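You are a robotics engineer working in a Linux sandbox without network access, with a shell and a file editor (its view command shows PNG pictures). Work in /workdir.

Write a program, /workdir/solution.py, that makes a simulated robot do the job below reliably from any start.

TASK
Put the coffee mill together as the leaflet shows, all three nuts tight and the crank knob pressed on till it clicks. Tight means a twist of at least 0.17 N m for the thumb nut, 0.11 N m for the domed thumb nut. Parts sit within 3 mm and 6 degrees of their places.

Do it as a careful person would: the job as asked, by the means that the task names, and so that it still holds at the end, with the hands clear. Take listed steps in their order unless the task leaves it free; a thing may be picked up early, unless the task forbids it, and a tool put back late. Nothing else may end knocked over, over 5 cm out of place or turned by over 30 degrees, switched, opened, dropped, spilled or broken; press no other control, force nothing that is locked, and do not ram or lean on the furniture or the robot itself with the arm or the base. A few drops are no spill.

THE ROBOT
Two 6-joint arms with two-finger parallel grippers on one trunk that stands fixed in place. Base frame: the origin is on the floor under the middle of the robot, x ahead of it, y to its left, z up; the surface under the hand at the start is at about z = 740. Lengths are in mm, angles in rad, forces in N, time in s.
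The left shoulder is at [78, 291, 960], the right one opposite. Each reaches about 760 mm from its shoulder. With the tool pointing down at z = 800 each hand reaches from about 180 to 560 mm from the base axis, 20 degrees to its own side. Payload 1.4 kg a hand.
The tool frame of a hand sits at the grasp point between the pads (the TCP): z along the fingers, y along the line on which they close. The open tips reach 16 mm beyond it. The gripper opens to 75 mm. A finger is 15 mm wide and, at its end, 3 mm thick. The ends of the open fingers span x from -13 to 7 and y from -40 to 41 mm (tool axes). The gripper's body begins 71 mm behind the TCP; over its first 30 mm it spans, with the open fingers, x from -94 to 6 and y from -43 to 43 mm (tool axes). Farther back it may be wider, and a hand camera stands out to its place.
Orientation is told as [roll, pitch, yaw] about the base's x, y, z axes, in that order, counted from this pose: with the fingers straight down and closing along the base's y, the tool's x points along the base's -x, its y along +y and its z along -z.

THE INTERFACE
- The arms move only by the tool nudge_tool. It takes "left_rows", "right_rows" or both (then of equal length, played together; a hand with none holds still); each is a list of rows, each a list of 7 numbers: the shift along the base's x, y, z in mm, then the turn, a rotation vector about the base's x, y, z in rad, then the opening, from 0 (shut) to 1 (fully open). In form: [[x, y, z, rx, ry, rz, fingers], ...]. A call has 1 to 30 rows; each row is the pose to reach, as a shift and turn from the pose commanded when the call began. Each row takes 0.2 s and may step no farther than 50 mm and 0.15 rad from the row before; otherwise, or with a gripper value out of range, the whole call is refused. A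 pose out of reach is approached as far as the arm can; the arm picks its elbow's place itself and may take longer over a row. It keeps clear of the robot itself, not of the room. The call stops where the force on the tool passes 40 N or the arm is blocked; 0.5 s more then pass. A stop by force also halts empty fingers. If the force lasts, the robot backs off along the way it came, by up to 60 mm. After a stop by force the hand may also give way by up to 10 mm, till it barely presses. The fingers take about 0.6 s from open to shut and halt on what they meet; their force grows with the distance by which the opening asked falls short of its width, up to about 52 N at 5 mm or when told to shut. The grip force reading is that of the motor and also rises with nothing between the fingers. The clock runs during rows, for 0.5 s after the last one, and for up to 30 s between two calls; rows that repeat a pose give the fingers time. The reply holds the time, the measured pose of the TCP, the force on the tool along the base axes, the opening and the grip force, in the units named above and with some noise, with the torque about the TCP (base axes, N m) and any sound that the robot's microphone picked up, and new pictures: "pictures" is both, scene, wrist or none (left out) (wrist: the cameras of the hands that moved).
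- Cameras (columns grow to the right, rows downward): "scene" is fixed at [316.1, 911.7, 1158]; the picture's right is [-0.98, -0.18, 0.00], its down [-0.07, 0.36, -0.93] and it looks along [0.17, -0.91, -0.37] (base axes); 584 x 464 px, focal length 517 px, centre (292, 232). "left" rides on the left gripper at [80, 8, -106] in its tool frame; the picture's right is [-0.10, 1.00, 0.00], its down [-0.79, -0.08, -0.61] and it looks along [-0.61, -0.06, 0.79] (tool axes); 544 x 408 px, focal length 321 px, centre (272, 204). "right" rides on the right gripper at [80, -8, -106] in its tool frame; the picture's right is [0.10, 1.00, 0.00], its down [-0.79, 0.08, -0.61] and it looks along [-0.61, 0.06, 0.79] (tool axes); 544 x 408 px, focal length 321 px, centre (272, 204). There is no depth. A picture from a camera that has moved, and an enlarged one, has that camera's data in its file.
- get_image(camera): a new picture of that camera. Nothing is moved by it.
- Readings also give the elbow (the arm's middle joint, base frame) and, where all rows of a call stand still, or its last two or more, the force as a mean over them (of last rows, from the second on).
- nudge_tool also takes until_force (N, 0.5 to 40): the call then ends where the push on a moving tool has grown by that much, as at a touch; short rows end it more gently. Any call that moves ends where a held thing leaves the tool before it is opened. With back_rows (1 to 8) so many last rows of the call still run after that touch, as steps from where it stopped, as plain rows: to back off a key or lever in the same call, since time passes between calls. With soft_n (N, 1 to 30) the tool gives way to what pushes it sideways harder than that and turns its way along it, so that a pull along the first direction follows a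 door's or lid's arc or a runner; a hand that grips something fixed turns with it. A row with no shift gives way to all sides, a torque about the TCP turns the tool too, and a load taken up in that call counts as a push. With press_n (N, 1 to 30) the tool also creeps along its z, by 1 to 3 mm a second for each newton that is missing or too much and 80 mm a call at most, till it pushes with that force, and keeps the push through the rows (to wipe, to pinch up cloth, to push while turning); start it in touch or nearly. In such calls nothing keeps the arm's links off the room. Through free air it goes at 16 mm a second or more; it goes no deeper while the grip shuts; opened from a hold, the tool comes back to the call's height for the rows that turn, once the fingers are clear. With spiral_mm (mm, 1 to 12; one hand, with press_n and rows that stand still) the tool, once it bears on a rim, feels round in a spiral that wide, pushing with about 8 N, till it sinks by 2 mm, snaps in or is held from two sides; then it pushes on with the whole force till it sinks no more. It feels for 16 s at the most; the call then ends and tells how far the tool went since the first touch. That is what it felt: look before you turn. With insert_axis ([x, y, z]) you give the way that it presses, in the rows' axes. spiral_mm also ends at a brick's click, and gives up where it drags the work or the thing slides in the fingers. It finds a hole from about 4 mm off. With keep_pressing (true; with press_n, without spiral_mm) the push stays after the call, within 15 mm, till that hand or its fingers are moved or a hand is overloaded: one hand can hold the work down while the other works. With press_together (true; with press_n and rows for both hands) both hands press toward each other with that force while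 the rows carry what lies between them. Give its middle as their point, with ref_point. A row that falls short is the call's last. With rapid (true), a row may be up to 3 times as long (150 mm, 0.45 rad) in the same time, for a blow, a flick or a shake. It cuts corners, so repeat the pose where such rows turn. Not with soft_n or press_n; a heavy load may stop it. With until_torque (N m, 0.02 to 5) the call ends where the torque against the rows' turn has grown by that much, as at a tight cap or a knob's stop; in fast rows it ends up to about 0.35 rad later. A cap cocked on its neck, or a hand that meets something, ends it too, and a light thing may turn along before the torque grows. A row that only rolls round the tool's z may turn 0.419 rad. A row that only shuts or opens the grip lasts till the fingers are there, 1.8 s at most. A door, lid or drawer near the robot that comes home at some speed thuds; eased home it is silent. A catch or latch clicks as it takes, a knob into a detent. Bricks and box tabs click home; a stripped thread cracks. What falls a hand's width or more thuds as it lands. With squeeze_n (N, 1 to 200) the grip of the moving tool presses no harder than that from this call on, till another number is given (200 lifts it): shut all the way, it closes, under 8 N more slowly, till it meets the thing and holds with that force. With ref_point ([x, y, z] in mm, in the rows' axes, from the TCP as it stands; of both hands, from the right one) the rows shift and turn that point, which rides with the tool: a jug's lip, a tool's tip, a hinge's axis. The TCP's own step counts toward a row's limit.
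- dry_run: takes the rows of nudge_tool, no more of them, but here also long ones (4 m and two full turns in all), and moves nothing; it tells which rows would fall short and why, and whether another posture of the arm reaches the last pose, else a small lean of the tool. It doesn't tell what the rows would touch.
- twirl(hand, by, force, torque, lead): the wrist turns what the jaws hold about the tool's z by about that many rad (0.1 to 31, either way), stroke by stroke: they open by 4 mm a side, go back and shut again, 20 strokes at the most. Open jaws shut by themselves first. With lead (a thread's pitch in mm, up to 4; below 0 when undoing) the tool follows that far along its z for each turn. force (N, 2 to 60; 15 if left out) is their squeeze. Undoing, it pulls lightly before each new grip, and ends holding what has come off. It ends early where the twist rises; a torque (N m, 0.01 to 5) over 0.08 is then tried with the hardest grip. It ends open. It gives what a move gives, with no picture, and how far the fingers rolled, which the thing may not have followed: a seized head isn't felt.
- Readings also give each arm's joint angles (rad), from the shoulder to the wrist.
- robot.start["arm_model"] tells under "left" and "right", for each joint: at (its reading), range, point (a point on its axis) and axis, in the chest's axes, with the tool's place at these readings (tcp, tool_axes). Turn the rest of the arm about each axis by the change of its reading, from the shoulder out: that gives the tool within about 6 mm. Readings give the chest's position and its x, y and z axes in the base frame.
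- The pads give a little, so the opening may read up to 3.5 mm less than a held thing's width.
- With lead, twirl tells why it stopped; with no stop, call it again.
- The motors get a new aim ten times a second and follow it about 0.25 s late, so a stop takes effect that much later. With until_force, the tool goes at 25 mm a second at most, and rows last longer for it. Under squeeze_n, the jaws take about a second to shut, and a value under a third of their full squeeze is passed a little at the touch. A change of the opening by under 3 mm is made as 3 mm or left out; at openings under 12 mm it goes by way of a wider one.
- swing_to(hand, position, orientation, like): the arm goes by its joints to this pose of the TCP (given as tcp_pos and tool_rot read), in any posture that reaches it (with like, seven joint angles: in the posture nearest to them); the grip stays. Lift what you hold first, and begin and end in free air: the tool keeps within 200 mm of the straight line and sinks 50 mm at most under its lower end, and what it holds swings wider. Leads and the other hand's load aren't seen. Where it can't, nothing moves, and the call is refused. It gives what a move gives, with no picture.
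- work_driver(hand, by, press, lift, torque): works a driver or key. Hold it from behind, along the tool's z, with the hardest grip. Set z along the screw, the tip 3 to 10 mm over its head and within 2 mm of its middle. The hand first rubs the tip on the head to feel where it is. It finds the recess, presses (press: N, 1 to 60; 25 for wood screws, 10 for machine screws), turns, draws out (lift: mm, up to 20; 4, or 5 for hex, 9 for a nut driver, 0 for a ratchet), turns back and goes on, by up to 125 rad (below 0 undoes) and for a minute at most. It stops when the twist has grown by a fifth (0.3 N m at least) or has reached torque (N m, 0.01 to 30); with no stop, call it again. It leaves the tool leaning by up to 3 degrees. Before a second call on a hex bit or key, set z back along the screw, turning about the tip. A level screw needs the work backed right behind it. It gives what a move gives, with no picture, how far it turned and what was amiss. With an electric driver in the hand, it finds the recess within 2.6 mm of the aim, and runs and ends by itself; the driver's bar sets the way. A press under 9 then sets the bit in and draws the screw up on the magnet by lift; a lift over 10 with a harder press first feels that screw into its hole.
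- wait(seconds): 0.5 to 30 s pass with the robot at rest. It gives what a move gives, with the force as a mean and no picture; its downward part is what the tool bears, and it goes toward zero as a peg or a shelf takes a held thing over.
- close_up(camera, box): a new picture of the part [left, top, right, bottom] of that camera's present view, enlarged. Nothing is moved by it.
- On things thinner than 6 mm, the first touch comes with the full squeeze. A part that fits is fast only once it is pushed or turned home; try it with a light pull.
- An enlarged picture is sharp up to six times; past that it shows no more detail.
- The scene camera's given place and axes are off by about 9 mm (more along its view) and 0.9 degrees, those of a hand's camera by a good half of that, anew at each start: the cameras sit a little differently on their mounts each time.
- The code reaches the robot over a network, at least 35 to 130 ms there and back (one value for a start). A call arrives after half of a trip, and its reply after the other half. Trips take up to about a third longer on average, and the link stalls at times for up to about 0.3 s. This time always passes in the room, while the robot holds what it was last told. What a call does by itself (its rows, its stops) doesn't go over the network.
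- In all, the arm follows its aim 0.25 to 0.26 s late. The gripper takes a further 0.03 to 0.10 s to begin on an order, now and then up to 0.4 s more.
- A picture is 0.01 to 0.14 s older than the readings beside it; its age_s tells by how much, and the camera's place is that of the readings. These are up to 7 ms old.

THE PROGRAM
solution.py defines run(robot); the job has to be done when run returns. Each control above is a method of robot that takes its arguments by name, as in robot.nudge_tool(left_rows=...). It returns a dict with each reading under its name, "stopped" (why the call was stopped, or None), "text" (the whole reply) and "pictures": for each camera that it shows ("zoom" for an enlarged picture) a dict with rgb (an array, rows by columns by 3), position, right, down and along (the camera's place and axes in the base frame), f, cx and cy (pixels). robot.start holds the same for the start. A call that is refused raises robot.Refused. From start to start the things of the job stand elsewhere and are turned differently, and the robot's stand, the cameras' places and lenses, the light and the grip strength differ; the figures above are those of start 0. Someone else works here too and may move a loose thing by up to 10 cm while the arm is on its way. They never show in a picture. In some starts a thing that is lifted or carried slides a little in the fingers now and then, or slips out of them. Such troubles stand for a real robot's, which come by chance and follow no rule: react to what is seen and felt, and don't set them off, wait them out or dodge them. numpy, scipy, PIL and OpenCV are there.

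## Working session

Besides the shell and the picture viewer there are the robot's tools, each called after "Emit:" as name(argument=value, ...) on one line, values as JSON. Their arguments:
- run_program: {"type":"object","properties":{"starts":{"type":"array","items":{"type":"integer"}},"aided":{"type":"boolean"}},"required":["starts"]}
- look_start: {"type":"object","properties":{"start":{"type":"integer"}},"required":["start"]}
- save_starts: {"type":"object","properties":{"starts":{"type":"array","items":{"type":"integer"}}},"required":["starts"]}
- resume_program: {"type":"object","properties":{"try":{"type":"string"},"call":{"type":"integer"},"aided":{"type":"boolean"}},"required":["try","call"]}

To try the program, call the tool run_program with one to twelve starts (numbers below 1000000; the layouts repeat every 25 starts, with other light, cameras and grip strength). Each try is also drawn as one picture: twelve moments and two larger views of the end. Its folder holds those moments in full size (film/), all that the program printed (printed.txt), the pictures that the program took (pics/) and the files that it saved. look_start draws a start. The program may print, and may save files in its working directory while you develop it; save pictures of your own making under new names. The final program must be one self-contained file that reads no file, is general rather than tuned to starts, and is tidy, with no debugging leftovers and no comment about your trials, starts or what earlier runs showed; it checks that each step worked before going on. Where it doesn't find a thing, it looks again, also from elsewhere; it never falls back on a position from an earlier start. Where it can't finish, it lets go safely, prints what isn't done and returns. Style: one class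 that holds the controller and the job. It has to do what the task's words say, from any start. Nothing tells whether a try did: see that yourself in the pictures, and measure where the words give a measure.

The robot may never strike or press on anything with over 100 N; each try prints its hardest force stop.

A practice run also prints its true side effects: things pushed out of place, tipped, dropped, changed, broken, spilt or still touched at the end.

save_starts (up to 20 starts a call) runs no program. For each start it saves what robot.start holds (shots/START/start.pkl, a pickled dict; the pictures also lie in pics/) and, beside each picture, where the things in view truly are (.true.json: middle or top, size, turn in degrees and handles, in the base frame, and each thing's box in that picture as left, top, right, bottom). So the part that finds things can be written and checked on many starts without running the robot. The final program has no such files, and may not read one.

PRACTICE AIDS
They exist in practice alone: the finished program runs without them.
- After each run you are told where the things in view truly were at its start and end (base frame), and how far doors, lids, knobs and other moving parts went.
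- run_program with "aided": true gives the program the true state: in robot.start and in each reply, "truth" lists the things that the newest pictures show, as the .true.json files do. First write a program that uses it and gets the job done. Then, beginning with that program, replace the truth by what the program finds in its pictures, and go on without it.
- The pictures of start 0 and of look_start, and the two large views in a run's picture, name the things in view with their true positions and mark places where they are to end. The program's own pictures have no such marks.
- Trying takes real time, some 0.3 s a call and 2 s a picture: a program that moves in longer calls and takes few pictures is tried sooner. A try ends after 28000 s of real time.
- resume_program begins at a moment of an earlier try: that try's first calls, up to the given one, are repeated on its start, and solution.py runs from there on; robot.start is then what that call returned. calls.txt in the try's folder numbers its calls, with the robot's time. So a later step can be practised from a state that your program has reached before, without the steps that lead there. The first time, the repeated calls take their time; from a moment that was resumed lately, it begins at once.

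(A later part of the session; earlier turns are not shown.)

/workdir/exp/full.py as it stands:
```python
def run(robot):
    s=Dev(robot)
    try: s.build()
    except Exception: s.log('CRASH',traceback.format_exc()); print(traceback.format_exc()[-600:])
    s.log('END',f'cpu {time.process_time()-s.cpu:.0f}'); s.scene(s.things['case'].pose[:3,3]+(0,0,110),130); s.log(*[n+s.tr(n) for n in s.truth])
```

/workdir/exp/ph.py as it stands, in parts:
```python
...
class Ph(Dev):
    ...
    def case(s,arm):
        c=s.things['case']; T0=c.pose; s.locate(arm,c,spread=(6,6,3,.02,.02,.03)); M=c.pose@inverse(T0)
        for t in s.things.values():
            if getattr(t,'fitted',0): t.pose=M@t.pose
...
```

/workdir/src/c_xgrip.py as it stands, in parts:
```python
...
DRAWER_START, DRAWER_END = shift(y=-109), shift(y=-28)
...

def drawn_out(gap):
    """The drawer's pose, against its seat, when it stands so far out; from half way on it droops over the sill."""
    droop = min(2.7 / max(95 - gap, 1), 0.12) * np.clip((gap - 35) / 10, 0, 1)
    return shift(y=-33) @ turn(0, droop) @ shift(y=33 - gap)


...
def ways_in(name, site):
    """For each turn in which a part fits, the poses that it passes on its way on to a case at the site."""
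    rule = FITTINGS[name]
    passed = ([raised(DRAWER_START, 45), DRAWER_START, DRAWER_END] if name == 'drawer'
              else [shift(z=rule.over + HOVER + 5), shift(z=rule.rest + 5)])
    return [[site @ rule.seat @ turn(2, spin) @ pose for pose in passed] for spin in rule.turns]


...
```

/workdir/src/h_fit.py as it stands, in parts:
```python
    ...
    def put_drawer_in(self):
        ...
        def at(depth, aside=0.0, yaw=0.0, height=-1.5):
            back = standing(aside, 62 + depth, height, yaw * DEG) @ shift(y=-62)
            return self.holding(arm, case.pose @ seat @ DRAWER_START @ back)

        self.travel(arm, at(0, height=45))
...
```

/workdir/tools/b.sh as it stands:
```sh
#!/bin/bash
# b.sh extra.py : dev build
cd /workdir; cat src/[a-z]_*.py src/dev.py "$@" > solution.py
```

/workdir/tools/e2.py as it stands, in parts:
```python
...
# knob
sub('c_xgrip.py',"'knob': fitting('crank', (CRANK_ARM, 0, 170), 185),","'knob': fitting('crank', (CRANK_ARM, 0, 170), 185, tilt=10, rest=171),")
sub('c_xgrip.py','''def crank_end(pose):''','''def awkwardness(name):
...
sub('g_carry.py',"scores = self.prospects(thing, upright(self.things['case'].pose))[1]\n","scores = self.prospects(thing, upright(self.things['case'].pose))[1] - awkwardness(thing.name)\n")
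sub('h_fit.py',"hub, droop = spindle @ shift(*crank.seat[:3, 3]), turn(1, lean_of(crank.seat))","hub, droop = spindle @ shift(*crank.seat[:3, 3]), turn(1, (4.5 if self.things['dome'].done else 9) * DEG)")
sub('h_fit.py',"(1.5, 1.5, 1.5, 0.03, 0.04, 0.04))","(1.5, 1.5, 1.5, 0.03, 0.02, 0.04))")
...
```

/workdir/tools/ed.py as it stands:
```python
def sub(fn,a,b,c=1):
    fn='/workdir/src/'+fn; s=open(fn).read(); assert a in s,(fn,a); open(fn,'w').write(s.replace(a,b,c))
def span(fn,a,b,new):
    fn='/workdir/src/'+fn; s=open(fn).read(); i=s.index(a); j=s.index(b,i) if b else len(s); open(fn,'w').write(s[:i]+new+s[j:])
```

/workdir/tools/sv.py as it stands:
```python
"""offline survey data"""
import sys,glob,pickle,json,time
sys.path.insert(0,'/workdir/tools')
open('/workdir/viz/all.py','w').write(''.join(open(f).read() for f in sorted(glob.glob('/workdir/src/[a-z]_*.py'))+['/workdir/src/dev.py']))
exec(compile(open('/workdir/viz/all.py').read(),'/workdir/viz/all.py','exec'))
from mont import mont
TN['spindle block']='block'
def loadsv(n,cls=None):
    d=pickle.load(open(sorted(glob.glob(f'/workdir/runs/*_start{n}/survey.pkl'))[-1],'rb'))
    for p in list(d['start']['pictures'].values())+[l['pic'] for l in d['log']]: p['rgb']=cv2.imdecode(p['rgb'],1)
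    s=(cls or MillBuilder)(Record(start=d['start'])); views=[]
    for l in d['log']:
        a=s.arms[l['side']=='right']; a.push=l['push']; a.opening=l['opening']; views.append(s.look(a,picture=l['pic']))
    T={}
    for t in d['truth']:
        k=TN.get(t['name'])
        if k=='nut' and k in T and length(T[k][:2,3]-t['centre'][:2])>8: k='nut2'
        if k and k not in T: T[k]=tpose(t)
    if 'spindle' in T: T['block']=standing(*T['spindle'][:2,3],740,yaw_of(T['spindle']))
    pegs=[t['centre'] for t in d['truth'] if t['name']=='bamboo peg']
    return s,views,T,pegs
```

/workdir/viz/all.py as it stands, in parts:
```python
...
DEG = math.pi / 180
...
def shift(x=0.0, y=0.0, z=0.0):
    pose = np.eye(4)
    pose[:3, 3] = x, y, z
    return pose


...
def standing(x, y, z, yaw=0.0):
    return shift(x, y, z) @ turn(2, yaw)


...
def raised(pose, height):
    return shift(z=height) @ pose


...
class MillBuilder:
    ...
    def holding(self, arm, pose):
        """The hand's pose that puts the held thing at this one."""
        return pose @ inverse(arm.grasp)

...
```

```bash
cd /workdir/tools; sleep 240; cat /tmp/d1.txt | cut -c1-150; python - <<'E'
from ed import *
sub('c_xgrip.py',"""    passed = ([raised(DRAWER_START, 45), DRAWER_START, DRAWER_END] if name == 'drawer'
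              else""","""    passed = ([drawer_at(0, height=45), drawer_at(8, -3, 7), drawer_at(8, 3, -7), DRAWER_END] if name == 'drawer'
              else""")
sub('c_xgrip.py','''def drawn_out(gap):''','''def drawer_at(depth, aside=0.0, yaw=0.0, height=0.0):
    """The drawer's pose, against its seat, on its way in; the yaw (degrees) is about its far end."""
    return DRAWER_START @ standing(aside, 62 + depth, height, yaw * DEG) @ shift(y=-62)


def drawn_out(gap):''')
sub('h_fit.py',"""            back = standing(aside, 62 + depth, height, yaw * DEG) @ shift(y=-62)
            return self.holding(arm, case.pose @ seat @ DRAWER_START @ back)
""","""            return self.holding(arm, case.pose @ seat @ drawer_at(depth, aside, yaw, height))
""")
E
cat > dryall.sh <<'E'
#!/bin/bash
# dryall.sh starts... : two at a time
cd /workdir/tools; A=(); B=(); i=0; for n in "$@"; do if ((i++%2)); then A+=($n); else B+=($n); fi; done
OMP_NUM_THREADS=1 python dry.py ${A[@]} > /tmp/d1.txt 2>&1 & sleep 3; OMP_NUM_THREADS=1 python dry.py ${B[@]} > /tmp/d2.txt 2>&1; wait; sort /tmp/d1.txt /tmp/d2.txt | cut -c1-110
E
chmod +x dryall.sh
```

```text
104 1441s cpu106 relays 7 casemoves 2 setbacks 0 poor 0 crash 0 The coffee mill is put together.
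107 1302s cpu68 relays 2 casemoves 1 setbacks 0 poor 0 crash 0 The coffee mill is put together.
108 1258s cpu76 relays 2 casemoves 1 setbacks 0 poor 0 crash 0 The coffee mill is put together.
```

```bash
cd /workdir/tools; ./dryall.sh 120 $(seq 100 119) 121 122 123
```

```text
Still running in the background as job /tmp/bash_jobs.1000/7eb112b1dd8f (pid 11505).
```

```bash
cat /tmp/bash_jobs.1000/7eb112b1dd8f/stdout; cd /workdir; grep -H 'SETBACK' viz/dry1[0-2]?.txt | cut -c1-170; tools/b.sh exp/full.py
```

```text
100 1332s cpu77 relays 3 casemoves 2 setbacks 0 poor 0 crash 0 The coffee mill is put together.
101 1559s cpu109 relays 6 casemoves 2 setbacks 0 poor 0 crash 0 The coffee mill is put together.
102 1371s cpu86 relays 4 casemoves 2 setbacks 0 poor 0 crash 0 The coffee mill is put together.
103 1309s cpu67 relays 3 casemoves 2 setbacks 0 poor 0 crash 0 The coffee mill is put together.
104 1441s cpu103 relays 7 casemoves 2 setbacks 0 poor 0 crash 0 The coffee mill is put together.
105 1296s cpu60 relays 4 casemoves 1 setbacks 0 poor 0 crash 0 The coffee mill is put together.
106 1279s cpu55 relays 1 casemoves 1 setbacks 0 poor 0 crash 0 The coffee mill is put together.
107 1302s cpu95 relays 2 casemoves 1 setbacks 0 poor 0 crash 0 The coffee mill is put together.
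108 1258s cpu74 relays 2 casemoves 1 setbacks 0 poor 0 crash 0 The coffee mill is put together.
109 1324s cpu80 relays 2 casemoves 2 setbacks 0 poor 0 crash 0 The coffee mill is put together.
110 1657s cpu83 relays 2 casemoves 2 setbacks 0 poor 0 crash 0 The coffee mill is put together.
111 1342s cpu59 relays 1 casemoves 1 setbacks 0 poor 0 crash 0 The coffee mill is put together.
112 1294s cpu61 relays 2 casemoves 2 setbacks 0 poor 0 crash 0 The coffee mill is put together.
113 1331s cpu67 relays 3 casemoves 2 setbacks 0 poor 0 crash 0 The coffee mill is put together.
114 1259s cpu52 relays 0 casemoves 1 setbacks 0 poor 0 crash 0 The coffee mill is put together.
115 1281s cpu78 relays 2 casemoves 1 setbacks 0 poor 0 crash 0 The coffee mill is put together.
116 1464s cpu92 relays 5 casemoves 2 setbacks 0 poor 0 crash 0 The coffee mill is put together.
117 1272s cpu46 relays 1 casemoves 2 setbacks 0 poor 0 crash 0 The coffee mill is put together.
118 1355s cpu48 relays 1 casemoves 2 setbacks 0 poor 0 crash 0 The coffee mill is put together.
119 1327s cpu62 relays 3 casemoves 2 setbacks 0 poor 0 crash 0 The coffee mill is put together.
120 1438s cpu77 relays 4 casemoves 2 setbacks 0 poor 2 crash 0 The coffee mill is put together.
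121 1280s cpu76 relays 3 casemoves 1 setbacks 0 poor 0 crash 0 The coffee mill is put together.
122 1496s cpu71 relays 5 casemoves 2 setbacks 2 poor 0 crash 0 The coffee mill is put together.
123 1283s cpu48 relays 1 casemoves 1 setbacks 0 poor 0 crash 0 The coffee mill is put together.
viz/dry122.txt:[1073s c62]SETBACK dome no clear way for the left hand < finish_part fit fetch pick pick travel travel
viz/dry122.txt:[1073s c63]SETBACK dome no clear way for the left hand < finish_part fit fetch pick pick travel travel
```

Emit:
run_program(starts=[120,121,122,123,124,100,101,102,103,106,113,115], aided=true)

```text
start 120: the program ran to its end; ended at 1850 s after 997 calls; force stops 0; side effects: none; picture: runs/047_start120/film.png
truly, at the start (base frame, mm): coffee mill case middle [385.0, 65.0, 794.0], turned -90.0 degrees; mill drawer middle [229.0, 68.0, 763.0], turned -170.0 degrees; grinding ring middle [284.0, -79.0, 752.0], turned -26.0 degrees; spindle middle [452.0, -96.0, 813.0], turned -107.0 degrees; hopper middle [477.0, 266.0, 760.0], turned 1.0 degrees; hopper lid middle [323.0, 215.0, 751.0], turned -23.0 degrees; bush middle [215.0, -156.0, 745.0], turned -168.0 degrees; setting wheel middle [328.0, -186.0, 744.0], turned -161.0 degrees; crank middle [241.0, 263.0, 750.0], turned 89.0 degrees; washer middle [403.0, -80.0, 774.0], turned -107.0 degrees; thumb nut middle [503.0, -196.0, 752.0], turned -96.0 degrees; thumb nut middle [489.0, 107.0, 752.0], turned -102.0 degrees; domed thumb nut middle [203.0, -109.0, 751.0], turned 128.0 degrees; crank knob middle [206.0, -207.0, 757.0], turned 108.0 degrees; bamboo peg middle [307.0, -255.0, 790.0], turned -90.0 degrees; bamboo peg middle [265.0, -255.0, 790.0], turned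 -90.0 degrees
truly, at the end (base frame, mm): coffee mill case middle [374.0, 64.0, 794.0], turned -90.0 degrees; hopper middle [373.0, 63.0, 850.0], turned -90.0 degrees; domed thumb nut middle [375.0, 62.0, 929.0], turned 57.0 degrees; crank knob middle [378.0, -24.0, 920.0], turned -9.0 degrees; bamboo peg middle [265.0, -299.0, 790.0], turned -90.0 degrees; bamboo rail middle [215.0, -505.0, 751.0], turned -90.0 degrees; bamboo rail middle [273.0, -505.0, 751.0], turned -90.0 degrees; bamboo peg middle [307.0, -299.0, 790.0], turned -90.0 degrees; bamboo peg middle [349.0, -299.0, 790.0], turned -90.0 degrees; bamboo peg middle [265.0, -255.0, 790.0], turned -90.0 degrees; bamboo peg middle [307.0, -255.0, 790.0], turned -90.0 degrees; bamboo peg middle [391.0, -299.0, 790.0], turned -90.0 degrees; bamboo peg middle [349.0, -255.0, 790.0], turned -90.0 degrees; bamboo peg middle [391.0, -255.0, 790.0], turned -90.0 degrees; bamboo peg middle [433.0, -299.0, 790.0], turned -90.0 degrees; peg block middle [370.0, -277.0, 752.0], turned -90.0 degrees
drawer: neither hand can take the drawer to its seat
hopper: the hopper does not go on
crank: something has been moved
knob: the right arm fell short
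The coffee mill is put together.

start 121: the program ran to its end; ended at 1495 s after 749 calls; force stops 0; side effects: none; picture: runs/047_start121/film.png
truly, at the start (base frame, mm): coffee mill case middle [485.0, 165.0, 794.0], turned -90.0 degrees; mill drawer middle [326.0, 191.0, 763.0], turned 84.0 degrees; grinding ring middle [612.0, 108.0, 752.0], turned -59.0 degrees; spindle middle [591.0, -65.0, 813.0], turned -70.0 degrees; hopper middle [554.0, 359.0, 760.0], turned -45.0 degrees; hopper lid middle [397.0, 366.0, 751.0], turned -67.0 degrees; bush middle [321.0, 59.0, 745.0], turned -94.0 degrees; setting wheel middle [385.0, -6.0, 744.0], turned 80.0 degrees; crank middle [294.0, 312.0, 750.0], turned 100.0 degrees; washer middle [542.0, -83.0, 774.0], turned -70.0 degrees; thumb nut middle [291.0, 4.0, 752.0], turned 106.0 degrees; thumb nut middle [597.0, 167.0, 752.0], turned 6.0 degrees; domed thumb nut middle [395.0, 50.0, 751.0], turned 73.0 degrees; crank knob middle [431.0, -68.0, 757.0], turned -16.0 degrees; bamboo peg middle [365.0, -155.0, 790.0], turned -90.0 degrees; bamboo peg middle [365.0, -199.0, 790.0], turned -90.0 degrees
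truly, at the end (base frame, mm): coffee mill case middle [397.0, 170.0, 794.0], turned -108.0 degrees; mill drawer middle [366.0, 180.0, 773.0], turned -108.0 degrees; hopper middle [396.0, 170.0, 850.0], turned -108.0 degrees; hopper lid middle [397.0, 170.0, 875.0], turned -104.0 degrees; bush middle [397.0, 170.0, 891.0], turned -69.0 degrees; setting wheel middle [397.0, 169.0, 900.0], turned 111.0 degrees; crank middle [385.0, 129.0, 912.0], turned -107.0 degrees; thumb nut middle [431.0, 105.0, 846.0], turned 110.0 degrees; thumb nut middle [363.0, 236.0, 846.0], turned -1.0 degrees; domed thumb nut middle [397.0, 169.0, 929.0], turned 67.0 degrees; crank knob middle [373.0, 87.0, 921.0], turned -5.0 degrees; bamboo rail middle [315.0, -405.0, 751.0], turned -90.0 degrees; bamboo rail middle [373.0, -405.0, 751.0], turned -90.0 degrees; bamboo peg middle [365.0, -199.0, 790.0], turned -90.0 degrees; bamboo peg middle [407.0, -199.0, 790.0], turned -90.0 degrees; bamboo peg middle [365.0, -155.0, 790.0], turned -90.0 degrees
ring: something has been moved
spindle: something has been moved
washer: the right hand cannot reach its goal
The coffee mill is put together.

start 122: the program ran to its end; ended at 1695 s after 938 calls; force stops 0; side effects: none; picture: runs/047_start122/film.png
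truly, at the start (base frame, mm): coffee mill case middle [466.0, 154.0, 794.0], turned -15.0 degrees; mill drawer middle [200.0, 316.0, 763.0], turned -170.0 degrees; grinding ring middle [308.0, 136.0, 752.0], turned -112.0 degrees; spindle middle [404.0, 2.0, 813.0], turned -99.0 degrees; hopper middle [477.0, 338.0, 760.0], turned -80.0 degrees; hopper lid middle [312.0, 312.0, 751.0], turned -91.0 degrees; bush middle [404.0, -90.0, 745.0], turned 124.0 degrees; setting wheel middle [221.0, 43.0, 744.0], turned -62.0 degrees; crank middle [305.0, 434.0, 750.0], turned -119.0 degrees; washer middle [353.0, 10.0, 774.0], turned -99.0 degrees; thumb nut middle [189.0, -111.0, 752.0], turned -141.0 degrees; thumb nut middle [554.0, -120.0, 752.0], turned -169.0 degrees; domed thumb nut middle [487.0, 10.0, 751.0], turned -14.0 degrees; crank knob middle [235.0, -55.0, 757.0], turned -116.0 degrees; bamboo peg middle [265.0, -155.0, 790.0], turned -90.0 degrees; bamboo peg middle [307.0, -155.0, 790.0], turned -90.0 degrees
truly, at the end (base frame, mm): coffee mill case middle [374.0, 151.0, 794.0], turned -101.0 degrees; mill drawer middle [342.0, 158.0, 773.0], turned -101.0 degrees; hopper middle [373.0, 151.0, 850.0], turned -101.0 degrees; hopper lid middle [374.0, 150.0, 875.0], turned -101.0 degrees; bush middle [374.0, 151.0, 891.0], turned 91.0 degrees; setting wheel middle [374.0, 150.0, 900.0], turned -4.0 degrees; crank middle [365.0, 110.0, 912.0], turned -102.0 degrees; washer middle [374.0, 150.0, 916.0], turned 78.0 degrees; thumb nut middle [415.0, 90.0, 846.0], turned -147.0 degrees; thumb nut middle [332.0, 212.0, 846.0], turned -56.0 degrees; domed thumb nut middle [374.0, 150.0, 929.0], turned -42.0 degrees; crank knob middle [356.0, 66.0,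 921.0], turned -69.0 degrees; bamboo rail middle [273.0, -405.0, 751.0], turned -90.0 degrees; bamboo rail middle [215.0, -405.0, 751.0], turned -90.0 degrees; bamboo peg middle [265.0, -199.0, 790.0], turned -90.0 degrees; drainer base middle [425.0, -405.0, 753.0], turned -90.0 degrees
drawer: stopped in row 5 (left hand): the held thing left the tool; the commanded pose is now the measured one
dome: no clear way for the left hand
The coffee mill is put together.

start 123: the program ran to its end; ended at 1293 s after 699 calls; force stops 0; side effects: none; picture: runs/047_start123/film.png
truly, at the start (base frame, mm): coffee mill case middle [421.0, 172.0, 794.0], turned -95.0 degrees; mill drawer middle [285.0, 230.0, 763.0], turned -5.0 degrees; grinding ring middle [351.0, 11.0, 752.0], turned 37.0 degrees; spindle middle [566.0, -36.0, 813.0], turned -108.0 degrees; hopper middle [514.0, 387.0, 760.0], turned -47.0 degrees; hopper lid middle [352.0, 394.0, 751.0], turned 112.0 degrees; bush middle [216.0, 375.0, 745.0], turned 147.0 degrees; setting wheel middle [579.0, 254.0, 744.0], turned -12.0 degrees; crank middle [264.0, 383.0, 750.0], turned -84.0 degrees; washer middle [517.0, -20.0, 774.0], turned -108.0 degrees; thumb nut middle [492.0, 61.0, 752.0], turned -127.0 degrees; thumb nut middle [422.0, 51.0, 752.0], turned -158.0 degrees; domed thumb nut middle [273.0, 134.0, 751.0], turned -163.0 degrees; crank knob middle [245.0, 63.0, 757.0], turned 75.0 degrees; bamboo rail middle [323.0, -355.0, 751.0], turned -90.0 degrees; bamboo rail middle [265.0, -355.0, 751.0], turned -90.0 degrees
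truly, at the end (base frame, mm): coffee mill case middle [345.0, 163.0, 794.0], turned -118.0 degrees; mill drawer middle [316.0, 178.0, 773.0], turned -118.0 degrees; hopper middle [344.0, 162.0, 850.0], turned -118.0 degrees; hopper lid middle [344.0, 162.0, 875.0], turned 70.0 degrees; thumb nut middle [323.0, 233.0, 846.0], turned -161.0 degrees; domed thumb nut middle [344.0, 160.0, 929.0], turned -162.0 degrees; crank knob middle [245.0, 63.0, 757.0], turned 75.0 degrees; bamboo rail middle [265.0, -355.0, 751.0], turned -90.0 degrees; bamboo rail middle [323.0, -355.0, 751.0], turned -90.0 degrees; drainer base middle [475.0, -355.0, 753.0], turned -90.0 degrees; bamboo peg middle [315.0, -149.0, 790.0], turned -90.0 degrees; bamboo peg middle [357.0, -149.0, 790.0], turned -90.0 degrees; bamboo peg middle [315.0, -105.0, 790.0], turned -90.0 degrees; bamboo peg middle [357.0, -105.0, 790.0], turned -90.0 degrees; bamboo peg middle [441.0, -149.0, 790.0], turned -90.0 degrees; bamboo peg middle [483.0, -149.0, 790.0], turned -90.0 degrees
drawer: something has been moved
knob: no clear way for the left hand
knob: no clear way for the left hand
knob: no clear way for the left hand
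knob: no clear way for the left hand
knob: no clear way for the left hand
knob: no clear way for the left hand
knob: no clear way for the left hand
knob: no clear way for the left hand
knob: no clear way for the left hand
knob: no clear way for the left hand
knob: no clear way for the left hand
knob: no clear way for the left hand
Giving up: the knob could not be dealt with.
Not done: knob.

start 124: the program ran to its end; ended at 1587 s after 827 calls; force stops 0; side effects: none; picture: runs/047_start124/film.png
truly, at the start (base frame, mm): coffee mill case middle [435.0, 65.0, 794.0], turned -90.0 degrees; mill drawer middle [566.0, 65.0, 763.0], turned -169.0 degrees; grinding ring middle [463.0, -102.0, 752.0], turned -102.0 degrees; spindle middle [583.0, -128.0, 813.0], turned -88.0 degrees; hopper middle [524.0, 281.0, 760.0], turned -145.0 degrees; hopper lid middle [367.0, 210.0, 751.0], turned -173.0 degrees; bush middle [335.0, -50.0, 745.0], turned -14.0 degrees; setting wheel middle [326.0, 63.0, 744.0], turned 174.0 degrees; crank middle [254.0, 220.0, 750.0], turned -44.0 degrees; washer middle [531.0, -130.0, 774.0], turned -88.0 degrees; thumb nut middle [327.0, -129.0, 752.0], turned -115.0 degrees; thumb nut middle [399.0, -95.0, 752.0], turned -89.0 degrees; domed thumb nut middle [579.0, -196.0, 751.0], turned 129.0 degrees; crank knob middle [285.0, 125.0, 757.0], turned 172.0 degrees; bamboo peg middle [315.0, -255.0, 790.0], turned -90.0 degrees; bamboo peg middle [357.0, -255.0, 790.0], turned -90.0 degrees
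truly, at the end (base frame, mm): coffee mill case middle [354.0, 71.0, 794.0], turned -117.0 degrees; mill drawer middle [325.0, 86.0, 773.0], turned -117.0 degrees; hopper middle [353.0, 72.0, 850.0], turned -117.0 degrees; hopper lid middle [353.0, 72.0, 875.0], turned 172.0 degrees; bush middle [353.0, 72.0, 891.0], turned 11.0 degrees; setting wheel middle [353.0, 71.0, 900.0], turned 100.0 degrees; crank middle [334.0, 34.0, 912.0], turned -117.0 degrees; thumb nut middle [376.0, 1.0, 846.0], turned -122.0 degrees; thumb nut middle [331.0, 141.0, 846.0], turned -157.0 degrees; domed thumb nut middle [353.0, 71.0, 929.0], turned -123.0 degrees; crank knob middle [314.0, -5.0, 921.0], turned -158.0 degrees; bamboo peg middle [315.0, -299.0, 790.0], turned -90.0 degrees; bamboo rail middle [265.0, -505.0, 751.0], turned -90.0 degrees; bamboo rail middle [323.0, -505.0, 751.0], turned -90.0 degrees; bamboo peg middle [357.0, -299.0, 790.0], turned -90.0 degrees; bamboo peg middle [315.0, -255.0, 790.0], turned -90.0 degrees
ring: stopped in row 7 (right hand): the held thing left the tool; the commanded pose is now the measured one
The coffee mill is put together.

start 100: the program ran to its end; ended at 328 s after 140 calls; force stops 0; side effects: none; picture: runs/047_start100/film.png
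truly, at the start (base frame, mm): coffee mill case middle [565.0, 148.0, 794.0], turned -173.0 degrees; mill drawer middle [289.0, 30.0, 763.0], turned 0.0 degrees; grinding ring middle [458.0, 10.0, 752.0], turned 143.0 degrees; spindle middle [569.0, -70.0, 813.0], turned -82.0 degrees; hopper middle [544.0, 337.0, 760.0], turned 159.0 degrees; hopper lid middle [353.0, 297.0, 751.0], turned 176.0 degrees; bush middle [440.0, 155.0, 745.0], turned -73.0 degrees; setting wheel middle [389.0, 178.0, 744.0], turned 92.0 degrees; crank middle [350.0, 409.0, 750.0], turned 85.0 degrees; washer middle [518.0, -77.0, 774.0], turned -82.0 degrees; thumb nut middle [378.0, -7.0, 752.0], turned 32.0 degrees; thumb nut middle [690.0, -98.0, 752.0], turned -8.0 degrees; domed thumb nut middle [369.0, -67.0, 751.0], turned -6.0 degrees; crank knob middle [301.0, -71.0, 757.0], turned 166.0 degrees; bamboo peg middle [365.0, -155.0, 790.0], turned -90.0 degrees; bamboo peg middle [365.0, -199.0, 790.0], turned -90.0 degrees
truly, at the end (base frame, mm): coffee mill case middle [338.0, 192.0, 794.0], turned -125.0 degrees; grinding ring middle [458.0, 10.0, 752.0], turned 143.0 degrees; spindle middle [569.0, -70.0, 813.0], turned -82.0 degrees; hopper middle [544.0, 337.0, 760.0], turned 159.0 degrees; hopper lid middle [428.0, 410.0, 751.0], turned -169.0 degrees; setting wheel middle [407.0, 86.0, 744.0], turned 61.0 degrees; crank middle [350.0, 409.0, 750.0], turned 85.0 degrees; thumb nut middle [690.0, -98.0, 752.0], turned -8.0 degrees; bamboo rail middle [315.0, -405.0, 751.0], turned -90.0 degrees; bamboo rail middle [373.0, -405.0, 751.0], turned -90.0 degrees; bamboo peg middle [365.0, -199.0, 790.0], turned -90.0 degrees; bamboo peg middle [407.0, -199.0, 790.0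], turned -90.0 degrees; bamboo peg middle [449.0, -199.0, 790.0], turned -90.0 degrees; drainer base middle [525.0, -405.0, 753.0], turned -90.0 degrees; bamboo peg middle [407.0, -155.0, 790.0], turned -90.0 degrees; bamboo peg middle [491.0, -199.0, 790.0], turned -90.0 degrees
case: the left arm fell short
case: neither hand can push the drawer
case: neither hand can push the drawer
case: neither hand can push the drawer
case: neither hand can push the drawer
case: neither hand can push the drawer
case: neither hand can push the drawer
case: neither hand can push the drawer
case: neither hand can push the drawer
case: neither hand can push the drawer
case: neither hand can push the drawer
case: neither hand can push the drawer
Giving up: the case could not be dealt with.
Not done: case, ring, spindle, hopper, first nut, second nut, lid, bush, wheel, crank, washer, dome, knob.

start 101: the program ran to its end; ended at 872 s after 406 calls; force stops 0; side effects: none; picture: runs/047_start101/film.png
truly, at the start (base frame, mm): coffee mill case middle [531.0, 86.0, 794.0], turned 81.0 degrees; mill drawer middle [371.0, 74.0, 763.0], turned 1.0 degrees; grinding ring middle [437.0, -56.0, 752.0], turned 104.0 degrees; spindle middle [680.0, -116.0, 813.0], turned -100.0 degrees; hopper middle [608.0, 293.0, 760.0], turned -166.0 degrees; hopper lid middle [441.0, 258.0, 751.0], turned 89.0 degrees; bush middle [531.0, -187.0, 745.0], turned 178.0 degrees; setting wheel middle [456.0, -169.0, 744.0], turned 76.0 degrees; crank middle [360.0, 231.0, 750.0], turned 101.0 degrees; washer middle [629.0, -107.0, 774.0], turned -100.0 degrees; thumb nut middle [349.0, -121.0, 752.0], turned 128.0 degrees; thumb nut middle [674.0, 27.0, 752.0], turned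 58.0 degrees; domed thumb nut middle [413.0, 185.0, 751.0], turned 0.0 degrees; crank knob middle [541.0, -49.0, 757.0], turned 37.0 degrees; bamboo rail middle [365.0, -505.0, 751.0], turned -90.0 degrees; bamboo rail middle [423.0, -505.0, 751.0], turned -90.0 degrees
truly, at the end (base frame, mm): coffee mill case middle [365.0, 135.0, 794.0], turned -117.0 degrees; mill drawer middle [336.0, 150.0, 773.0], turned -118.0 degrees; grinding ring middle [365.0, 135.0, 830.0], turned 119.0 degrees; spindle middle [365.0, 134.0, 865.0], turned -28.0 degrees; hopper middle [364.0, 135.0, 850.0], turned -117.0 degrees; hopper lid middle [441.0, 258.0, 751.0], turned 89.0 degrees; bush middle [531.0, -187.0, 745.0], turned 178.0 degrees; setting wheel middle [456.0, -169.0, 744.0], turned 76.0 degrees; crank middle [507.0, 291.0, 750.0], turned 89.0 degrees; washer middle [628.0, -107.0, 774.0], turned -101.0 degrees; thumb nut middle [387.0, 65.0, 846.0], turned 125.0 degrees; thumb nut middle [721.0, 16.0, 752.0], turned 17.0 degrees; domed thumb nut middle [349.0, 277.0, 751.0], turned 0.0 degrees; crank knob middle [345.0, -42.0, 757.0], turned 53.0 degrees; bamboo rail middle [365.0, -505.0, 751.0], turned -90.0 degrees; bamboo peg middle [415.0, -299.0, 790.0], turned -90.0 degrees
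second nut: the fingers missed the second nut
second nut: something has been moved
second nut: there is no free spot for the second nut
second nut: there is no free spot for the second nut
second nut: there is no free spot for the second nut
second nut: there is no free spot for the second nut
second nut: there is no free spot for the second nut
second nut: there is no free spot for the second nut
second nut: there is no free spot for the second nut
second nut: there is no free spot for the second nut
second nut: there is no free spot for the second nut
second nut: there is no free spot for the second nut
Giving up: the second nut could not be dealt with.
Not done: second nut, lid, bush, wheel, crank, washer, dome, knob.

start 102: the program ran to its end; ended at 1568 s after 789 calls; force stops 0; side effects: none; picture: runs/047_start102/film.png
truly, at the start (base frame, mm): coffee mill case middle [456.0, 35.0, 794.0], turned -8.0 degrees; mill drawer middle [317.0, 74.0, 763.0], turned 5.0 degrees; grinding ring middle [307.0, -54.0, 752.0], turned -30.0 degrees; spindle middle [541.0, -113.0, 813.0], turned -94.0 degrees; hopper middle [510.0, 316.0, 760.0], turned -123.0 degrees; hopper lid middle [358.0, 220.0, 751.0], turned -2.0 degrees; bush middle [633.0, -200.0, 745.0], turned 1.0 degrees; setting wheel middle [581.0, 22.0, 744.0], turned -69.0 degrees; crank middle [238.0, 225.0, 750.0], turned -81.0 degrees; washer middle [490.0, -110.0, 774.0], turned -94.0 degrees; thumb nut middle [371.0, -96.0, 752.0], turned 5.0 degrees; thumb nut middle [569.0, -45.0, 752.0], turned 47.0 degrees; domed thumb nut middle [235.0, 59.0, 751.0], turned -152.0 degrees; crank knob middle [427.0, -107.0, 757.0], turned -125.0 degrees; bamboo peg middle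 [315.0, -255.0, 790.0], turned -90.0 degrees; bamboo peg middle [357.0, -255.0, 790.0], turned -90.0 degrees
truly, at the end (base frame, mm): coffee mill case middle [385.0, 147.0, 794.0], turned -116.0 degrees; mill drawer middle [356.0, 161.0, 773.0], turned -116.0 degrees; hopper middle [384.0, 147.0, 850.0], turned -116.0 degrees; hopper lid middle [385.0, 147.0, 875.0], turned -13.0 degrees; setting wheel middle [385.0, 146.0, 900.0], turned -53.0 degrees; crank middle [366.0, 109.0, 912.0], turned -116.0 degrees; washer middle [385.0, 146.0, 916.0], turned -130.0 degrees; thumb nut middle [409.0, 77.0, 846.0], turned 25.0 degrees; thumb nut middle [362.0, 217.0, 846.0], turned 86.0 degrees; domed thumb nut middle [385.0, 146.0, 929.0], turned -97.0 degrees; crank knob middle [347.0, 69.0, 921.0], turned -108.0 degrees; bamboo peg middle [315.0, -299.0, 790.0], turned -90.0 degrees; bamboo rail middle [265.0, -505.0, 751.0], turned -90.0 degrees; bamboo peg middle [357.0, -299.0, 790.0], turned -90.0 degrees; bamboo rail middle [323.0, -505.0, 751.0], turned -90.0 degrees; bamboo peg middle [315.0, -255.0, 790.0], turned -90.0 degrees
first nut: something has been moved
The coffee mill is put together.

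start 103: the program ran to its end; ended at 746 s after 371 calls; force stops 0; side effects: none; picture: runs/047_start103/film.png
truly, at the start (base frame, mm): coffee mill case middle [530.0, 188.0, 794.0], turned 26.0 degrees; mill drawer middle [338.0, 198.0, 763.0], turned -102.0 degrees; grinding ring middle [610.0, 7.0, 752.0], turned 34.0 degrees; spindle middle [516.0, -33.0, 813.0], turned -114.0 degrees; hopper middle [514.0, 369.0, 760.0], turned 2.0 degrees; hopper lid middle [388.0, 354.0, 751.0], turned -91.0 degrees; bush middle [263.0, 396.0, 745.0], turned 161.0 degrees; setting wheel middle [319.0, 101.0, 744.0], turned 164.0 degrees; crank middle [306.0, 323.0, 750.0], turned -95.0 degrees; washer middle [468.0, -11.0, 774.0], turned -114.0 degrees; thumb nut middle [301.0, -136.0, 752.0], turned -146.0 degrees; thumb nut middle [714.0, -86.0, 752.0], turned 36.0 degrees; domed thumb nut middle [397.0, 18.0, 751.0], turned -33.0 degrees; crank knob middle [300.0, 0.0, 757.0], turned 52.0 degrees; bamboo rail middle [315.0, -405.0, 751.0], turned -90.0 degrees; bamboo rail middle [373.0, -405.0, 751.0], turned -90.0 degrees
truly, at the end (base frame, mm): coffee mill case middle [382.0, 144.0, 794.0], turned -110.0 degrees; mill drawer middle [352.0, 154.0, 773.0], turned -110.0 degrees; spindle middle [382.0, 143.0, 865.0], turned -112.0 degrees; hopper middle [381.0, 143.0, 850.0], turned -110.0 degrees; hopper lid middle [388.0, 354.0, 751.0], turned -91.0 degrees; bush middle [263.0, 396.0, 745.0], turned 161.0 degrees; setting wheel middle [359.0, -46.0, 744.0], turned 149.0 degrees; crank middle [306.0, 323.0, 750.0], turned -95.0 degrees; thumb nut middle [413.0, 77.0, 846.0], turned -111.0 degrees; crank knob middle [300.0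, 0.0, 757.0], turned 52.0 degrees; bamboo rail middle [315.0, -405.0, 751.0], turned -90.0 degrees; bamboo rail middle [373.0, -405.0, 751.0], turned -90.0 degrees; bamboo peg middle [365.0, -199.0, 790.0], turned -90.0 degrees; bamboo peg middle [407.0, -199.0, 790.0], turned -90.0 degrees; bamboo peg middle [365.0, -155.0, 790.0], turned -90.0 degrees; bamboo peg middle [449.0, -199.0, 790.0], turned -90.0 degrees
ring: stopped in row 4 (left hand): the held thing left the tool; the commanded pose is now the measured one
second nut: there is no free spot for the second nut
second nut: there is no free spot for the second nut
second nut: there is no free spot for the second nut
second nut: there is no free spot for the second nut
second nut: there is no free spot for the second nut
second nut: there is no free spot for the second nut
second nut: there is no free spot for the second nut
second nut: there is no free spot for the second nut
second nut: there is no free spot for the second nut
second nut: there is no free spot for the second nut
second nut: there is no free spot for the second nut
second nut: there is no free spot for the second nut
Giving up: the second nut could not be dealt with.
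Not done: second nut, lid, bush, wheel, crank, washer, dome, knob.

start 106: the program ran to its end; ended at 1715 s after 888 calls; force stops 0; side effects: none; picture: runs/047_start106/film.png
truly, at the start (base frame, mm): coffee mill case middle [424.0, 47.0, 794.0], turned -99.0 degrees; mill drawer middle [282.0, 70.0, 763.0], turned 1.0 degrees; grinding ring middle [364.0, -98.0, 752.0], turned -122.0 degrees; spindle middle [481.0, -218.0, 813.0], turned -74.0 degrees; hopper middle [499.0, 235.0, 760.0], turned 103.0 degrees; hopper lid middle [350.0, 195.0, 751.0], turned -172.0 degrees; bush middle [280.0, -45.0, 745.0], turned -95.0 degrees; setting wheel middle [549.0, -71.0, 744.0], turned 52.0 degrees; crank middle [255.0, 224.0, 750.0], turned -108.0 degrees; washer middle [431.0, -231.0, 774.0], turned -74.0 degrees; thumb nut middle [251.0, -290.0, 752.0], turned -105.0 degrees; thumb nut middle [452.0, -69.0, 752.0], turned 134.0 degrees; domed thumb nut middle [340.0, -201.0, 751.0], turned 163.0 degrees; crank knob middle [279.0, -188.0, 757.0], turned 19.0 degrees; bamboo peg middle [315.0, -305.0, 790.0], turned -90.0 degrees; bamboo peg middle [357.0, -305.0, 790.0], turned -90.0 degrees
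truly, at the end (base frame, mm): coffee mill case middle [344.0, 88.0, 794.0], turned -125.0 degrees; mill drawer middle [317.0, 106.0, 773.0], turned -125.0 degrees; hopper middle [343.0, 89.0, 850.0], turned 55.0 degrees; hopper lid middle [344.0, 88.0, 875.0], turned 166.0 degrees; bush middle [344.0, 89.0, 891.0], turned -61.0 degrees; setting wheel middle [344.0, 88.0, 900.0], turned 77.0 degrees; crank middle [321.0, 54.0, 912.0], turned -125.0 degrees; washer middle [345.0, 88.0, 916.0], turned -30.0 degrees; thumb nut middle [331.0, 161.0, 846.0], turned -130.0 degrees; thumb nut middle [357.0, 16.0, 846.0], turned 109.0 degrees; domed thumb nut middle [345.0, 88.0, 929.0], turned -152.0 degrees; crank knob middle [295.0, 18.0, 922.0], turned 44.0 degrees; bamboo peg middle [315.0, -349.0, 790.0], turned -90.0 degrees; bamboo peg middle [357.0, -349.0, 790.0], turned -90.0 degrees; bamboo peg middle [315.0, -305.0, 790.0], turned -90.0 degrees; bamboo peg middle [357.0, -305.0, 790.0], turned -90.0 degrees
second nut: the second nut does not go on
wheel: stopped in row 7 (right hand): the held thing left the tool; the commanded pose is now the measured one
The coffee mill is put together.

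start 113: the program ran to its end; ended at 1040 s after 531 calls; force stops 0; side effects: none; picture: runs/047_start113/film.png
truly, at the start (base frame, mm): coffee mill case middle [395.0, 188.0, 794.0], turned -5.0 degrees; mill drawer middle [219.0, 123.0, 763.0], turned 31.0 degrees; grinding ring middle [439.0, 34.0, 752.0], turned 56.0 degrees; spindle middle [505.0, -137.0, 813.0], turned -96.0 degrees; hopper middle [472.0, 382.0, 760.0], turned -4.0 degrees; hopper lid middle [290.0, 334.0, 751.0], turned -3.0 degrees; bush middle [269.0, -48.0, 745.0], turned 103.0 degrees; setting wheel middle [380.0, -105.0, 744.0], turned -116.0 degrees; crank middle [200.0, 371.0, 750.0], turned -82.0 degrees; washer middle [453.0, -132.0, 774.0], turned -96.0 degrees; thumb nut middle [288.0, -4.0, 752.0], turned -45.0 degrees; thumb nut middle [377.0, 29.0, 752.0], turned -87.0 degrees; domed thumb nut middle [434.0, -34.0, 751.0], turned 60.0 degrees; crank knob middle [207.0, -144.0, 757.0], turned -101.0 degrees; bamboo peg middle [307.0, -205.0, 790.0], turned -90.0 degrees; bamboo peg middle [265.0, -205.0, 790.0], turned -90.0 degrees
truly, at the end (base frame, mm): coffee mill case middle [395.0, 153.0, 794.0], turned -87.0 degrees; mill drawer middle [362.0, 151.0, 773.0], turned -87.0 degrees; spindle middle [395.0, 153.0, 865.0], turned 6.0 degrees; hopper middle [394.0, 153.0, 850.0], turned -87.0 degrees; hopper lid middle [394.0, 153.0, 875.0], turned -75.0 degrees; bush middle [395.0, 153.0, 891.0], turned 137.0 degrees; setting wheel middle [394.0, 153.0, 900.0], turned -112.0 degrees; crank middle [195.0, 371.0, 750.0], turned -88.0 degrees; washer middle [453.0, -132.0, 774.0], turned -96.0 degrees; thumb nut middle [449.0, 104.0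, 846.0], turned -35.0 degrees; thumb nut middle [340.0, 203.0, 846.0], turned -13.0 degrees; domed thumb nut middle [434.0, -34.0, 751.0], turned 60.0 degrees; crank knob middle [207.0, -144.0, 757.0], turned -101.0 degrees; bamboo rail middle [215.0, -455.0, 751.0], turned -90.0 degrees; bamboo rail middle [273.0, -455.0, 751.0], turned -90.0 degrees; bamboo peg middle [265.0, -249.0, 790.0], turned -90.0 degrees
ring: stopped in row 7 (left hand): the held thing left the tool; the commanded pose is now the measured one
crank: the fingers missed the crank
crank: the crank is not where it was
crank: there is no free spot for the crank
crank: there is no free spot for the crank
crank: there is no free spot for the crank
crank: there is no free spot for the crank
crank: there is no free spot for the crank
crank: there is no free spot for the crank
crank: there is no free spot for the crank
crank: there is no free spot for the crank
crank: there is no free spot for the crank
crank: there is no free spot for the crank
Giving up: the crank could not be dealt with.
Not done: crank, washer, dome, knob.

start 115: the program ran to its end; ended at 1513 s after 790 calls; force stops 0; side effects: none; picture: runs/047_start115/film.png
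truly, at the start (base frame, mm): coffee mill case middle [403.0, 215.0, 794.0], turned -95.0 degrees; mill drawer middle [371.0, 46.0, 763.0], turned 80.0 degrees; grinding ring middle [530.0, 189.0, 752.0], turned 108.0 degrees; spindle middle [540.0, -4.0, 813.0], turned -69.0 degrees; hopper middle [543.0, 479.0, 760.0], turned -166.0 degrees; hopper lid middle [304.0, 375.0, 751.0], turned -161.0 degrees; bush middle [563.0, 85.0, 745.0], turned 85.0 degrees; setting wheel middle [254.0, 221.0, 744.0], turned -103.0 degrees; crank middle [233.0, 494.0, 750.0], turned 94.0 degrees; washer middle [492.0, -23.0, 774.0], turned -69.0 degrees; thumb nut middle [572.0, 265.0, 752.0], turned 134.0 degrees; thumb nut middle [287.0, 130.0, 752.0], turned 139.0 degrees; domed thumb nut middle [227.0, 63.0, 751.0], turned -16.0 degrees; crank knob middle [478.0, 75.0, 757.0], turned -169.0 degrees; bamboo peg middle [315.0, -105.0, 790.0], turned -90.0 degrees; bamboo peg middle [357.0, -105.0, 790.0], turned -90.0 degrees
truly, at the end (base frame, mm): coffee mill case middle [367.0, 116.0, 794.0], turned -104.0 degrees; mill drawer middle [335.0, 122.0, 773.0], turned -104.0 degrees; hopper middle [366.0, 116.0, 850.0], turned 76.0 degrees; hopper lid middle [367.0, 116.0, 875.0], turned 144.0 degrees; thumb nut middle [328.0, 179.0, 846.0], turned 55.0 degrees; crank knob middle [348.0, 31.0, 920.0], turned -81.0 degrees; bamboo rail middle [265.0, -355.0, 751.0], turned -90.0 degrees; bamboo rail middle [323.0, -355.0, 751.0], turned -90.0 degrees; drainer base middle [475.0, -355.0, 753.0], turned -90.0 degrees; bamboo peg middle [315.0, -149.0, 790.0], turned -90.0 degrees; bamboo peg middle [357.0, -149.0, 790.0], turned -90.0 degrees; bamboo peg middle [399.0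, -149.0, 790.0], turned -90.0 degrees; bamboo peg middle [315.0, -105.0, 790.0], turned -90.0 degrees; bamboo peg middle [357.0, -105.0, 790.0], turned -90.0 degrees; bamboo peg middle [441.0, -149.0, 790.0], turned -90.0 degrees; bamboo peg middle [399.0, -105.0, 790.0], turned -90.0 degrees
drawer: something has been moved
The coffee mill is put together.
```

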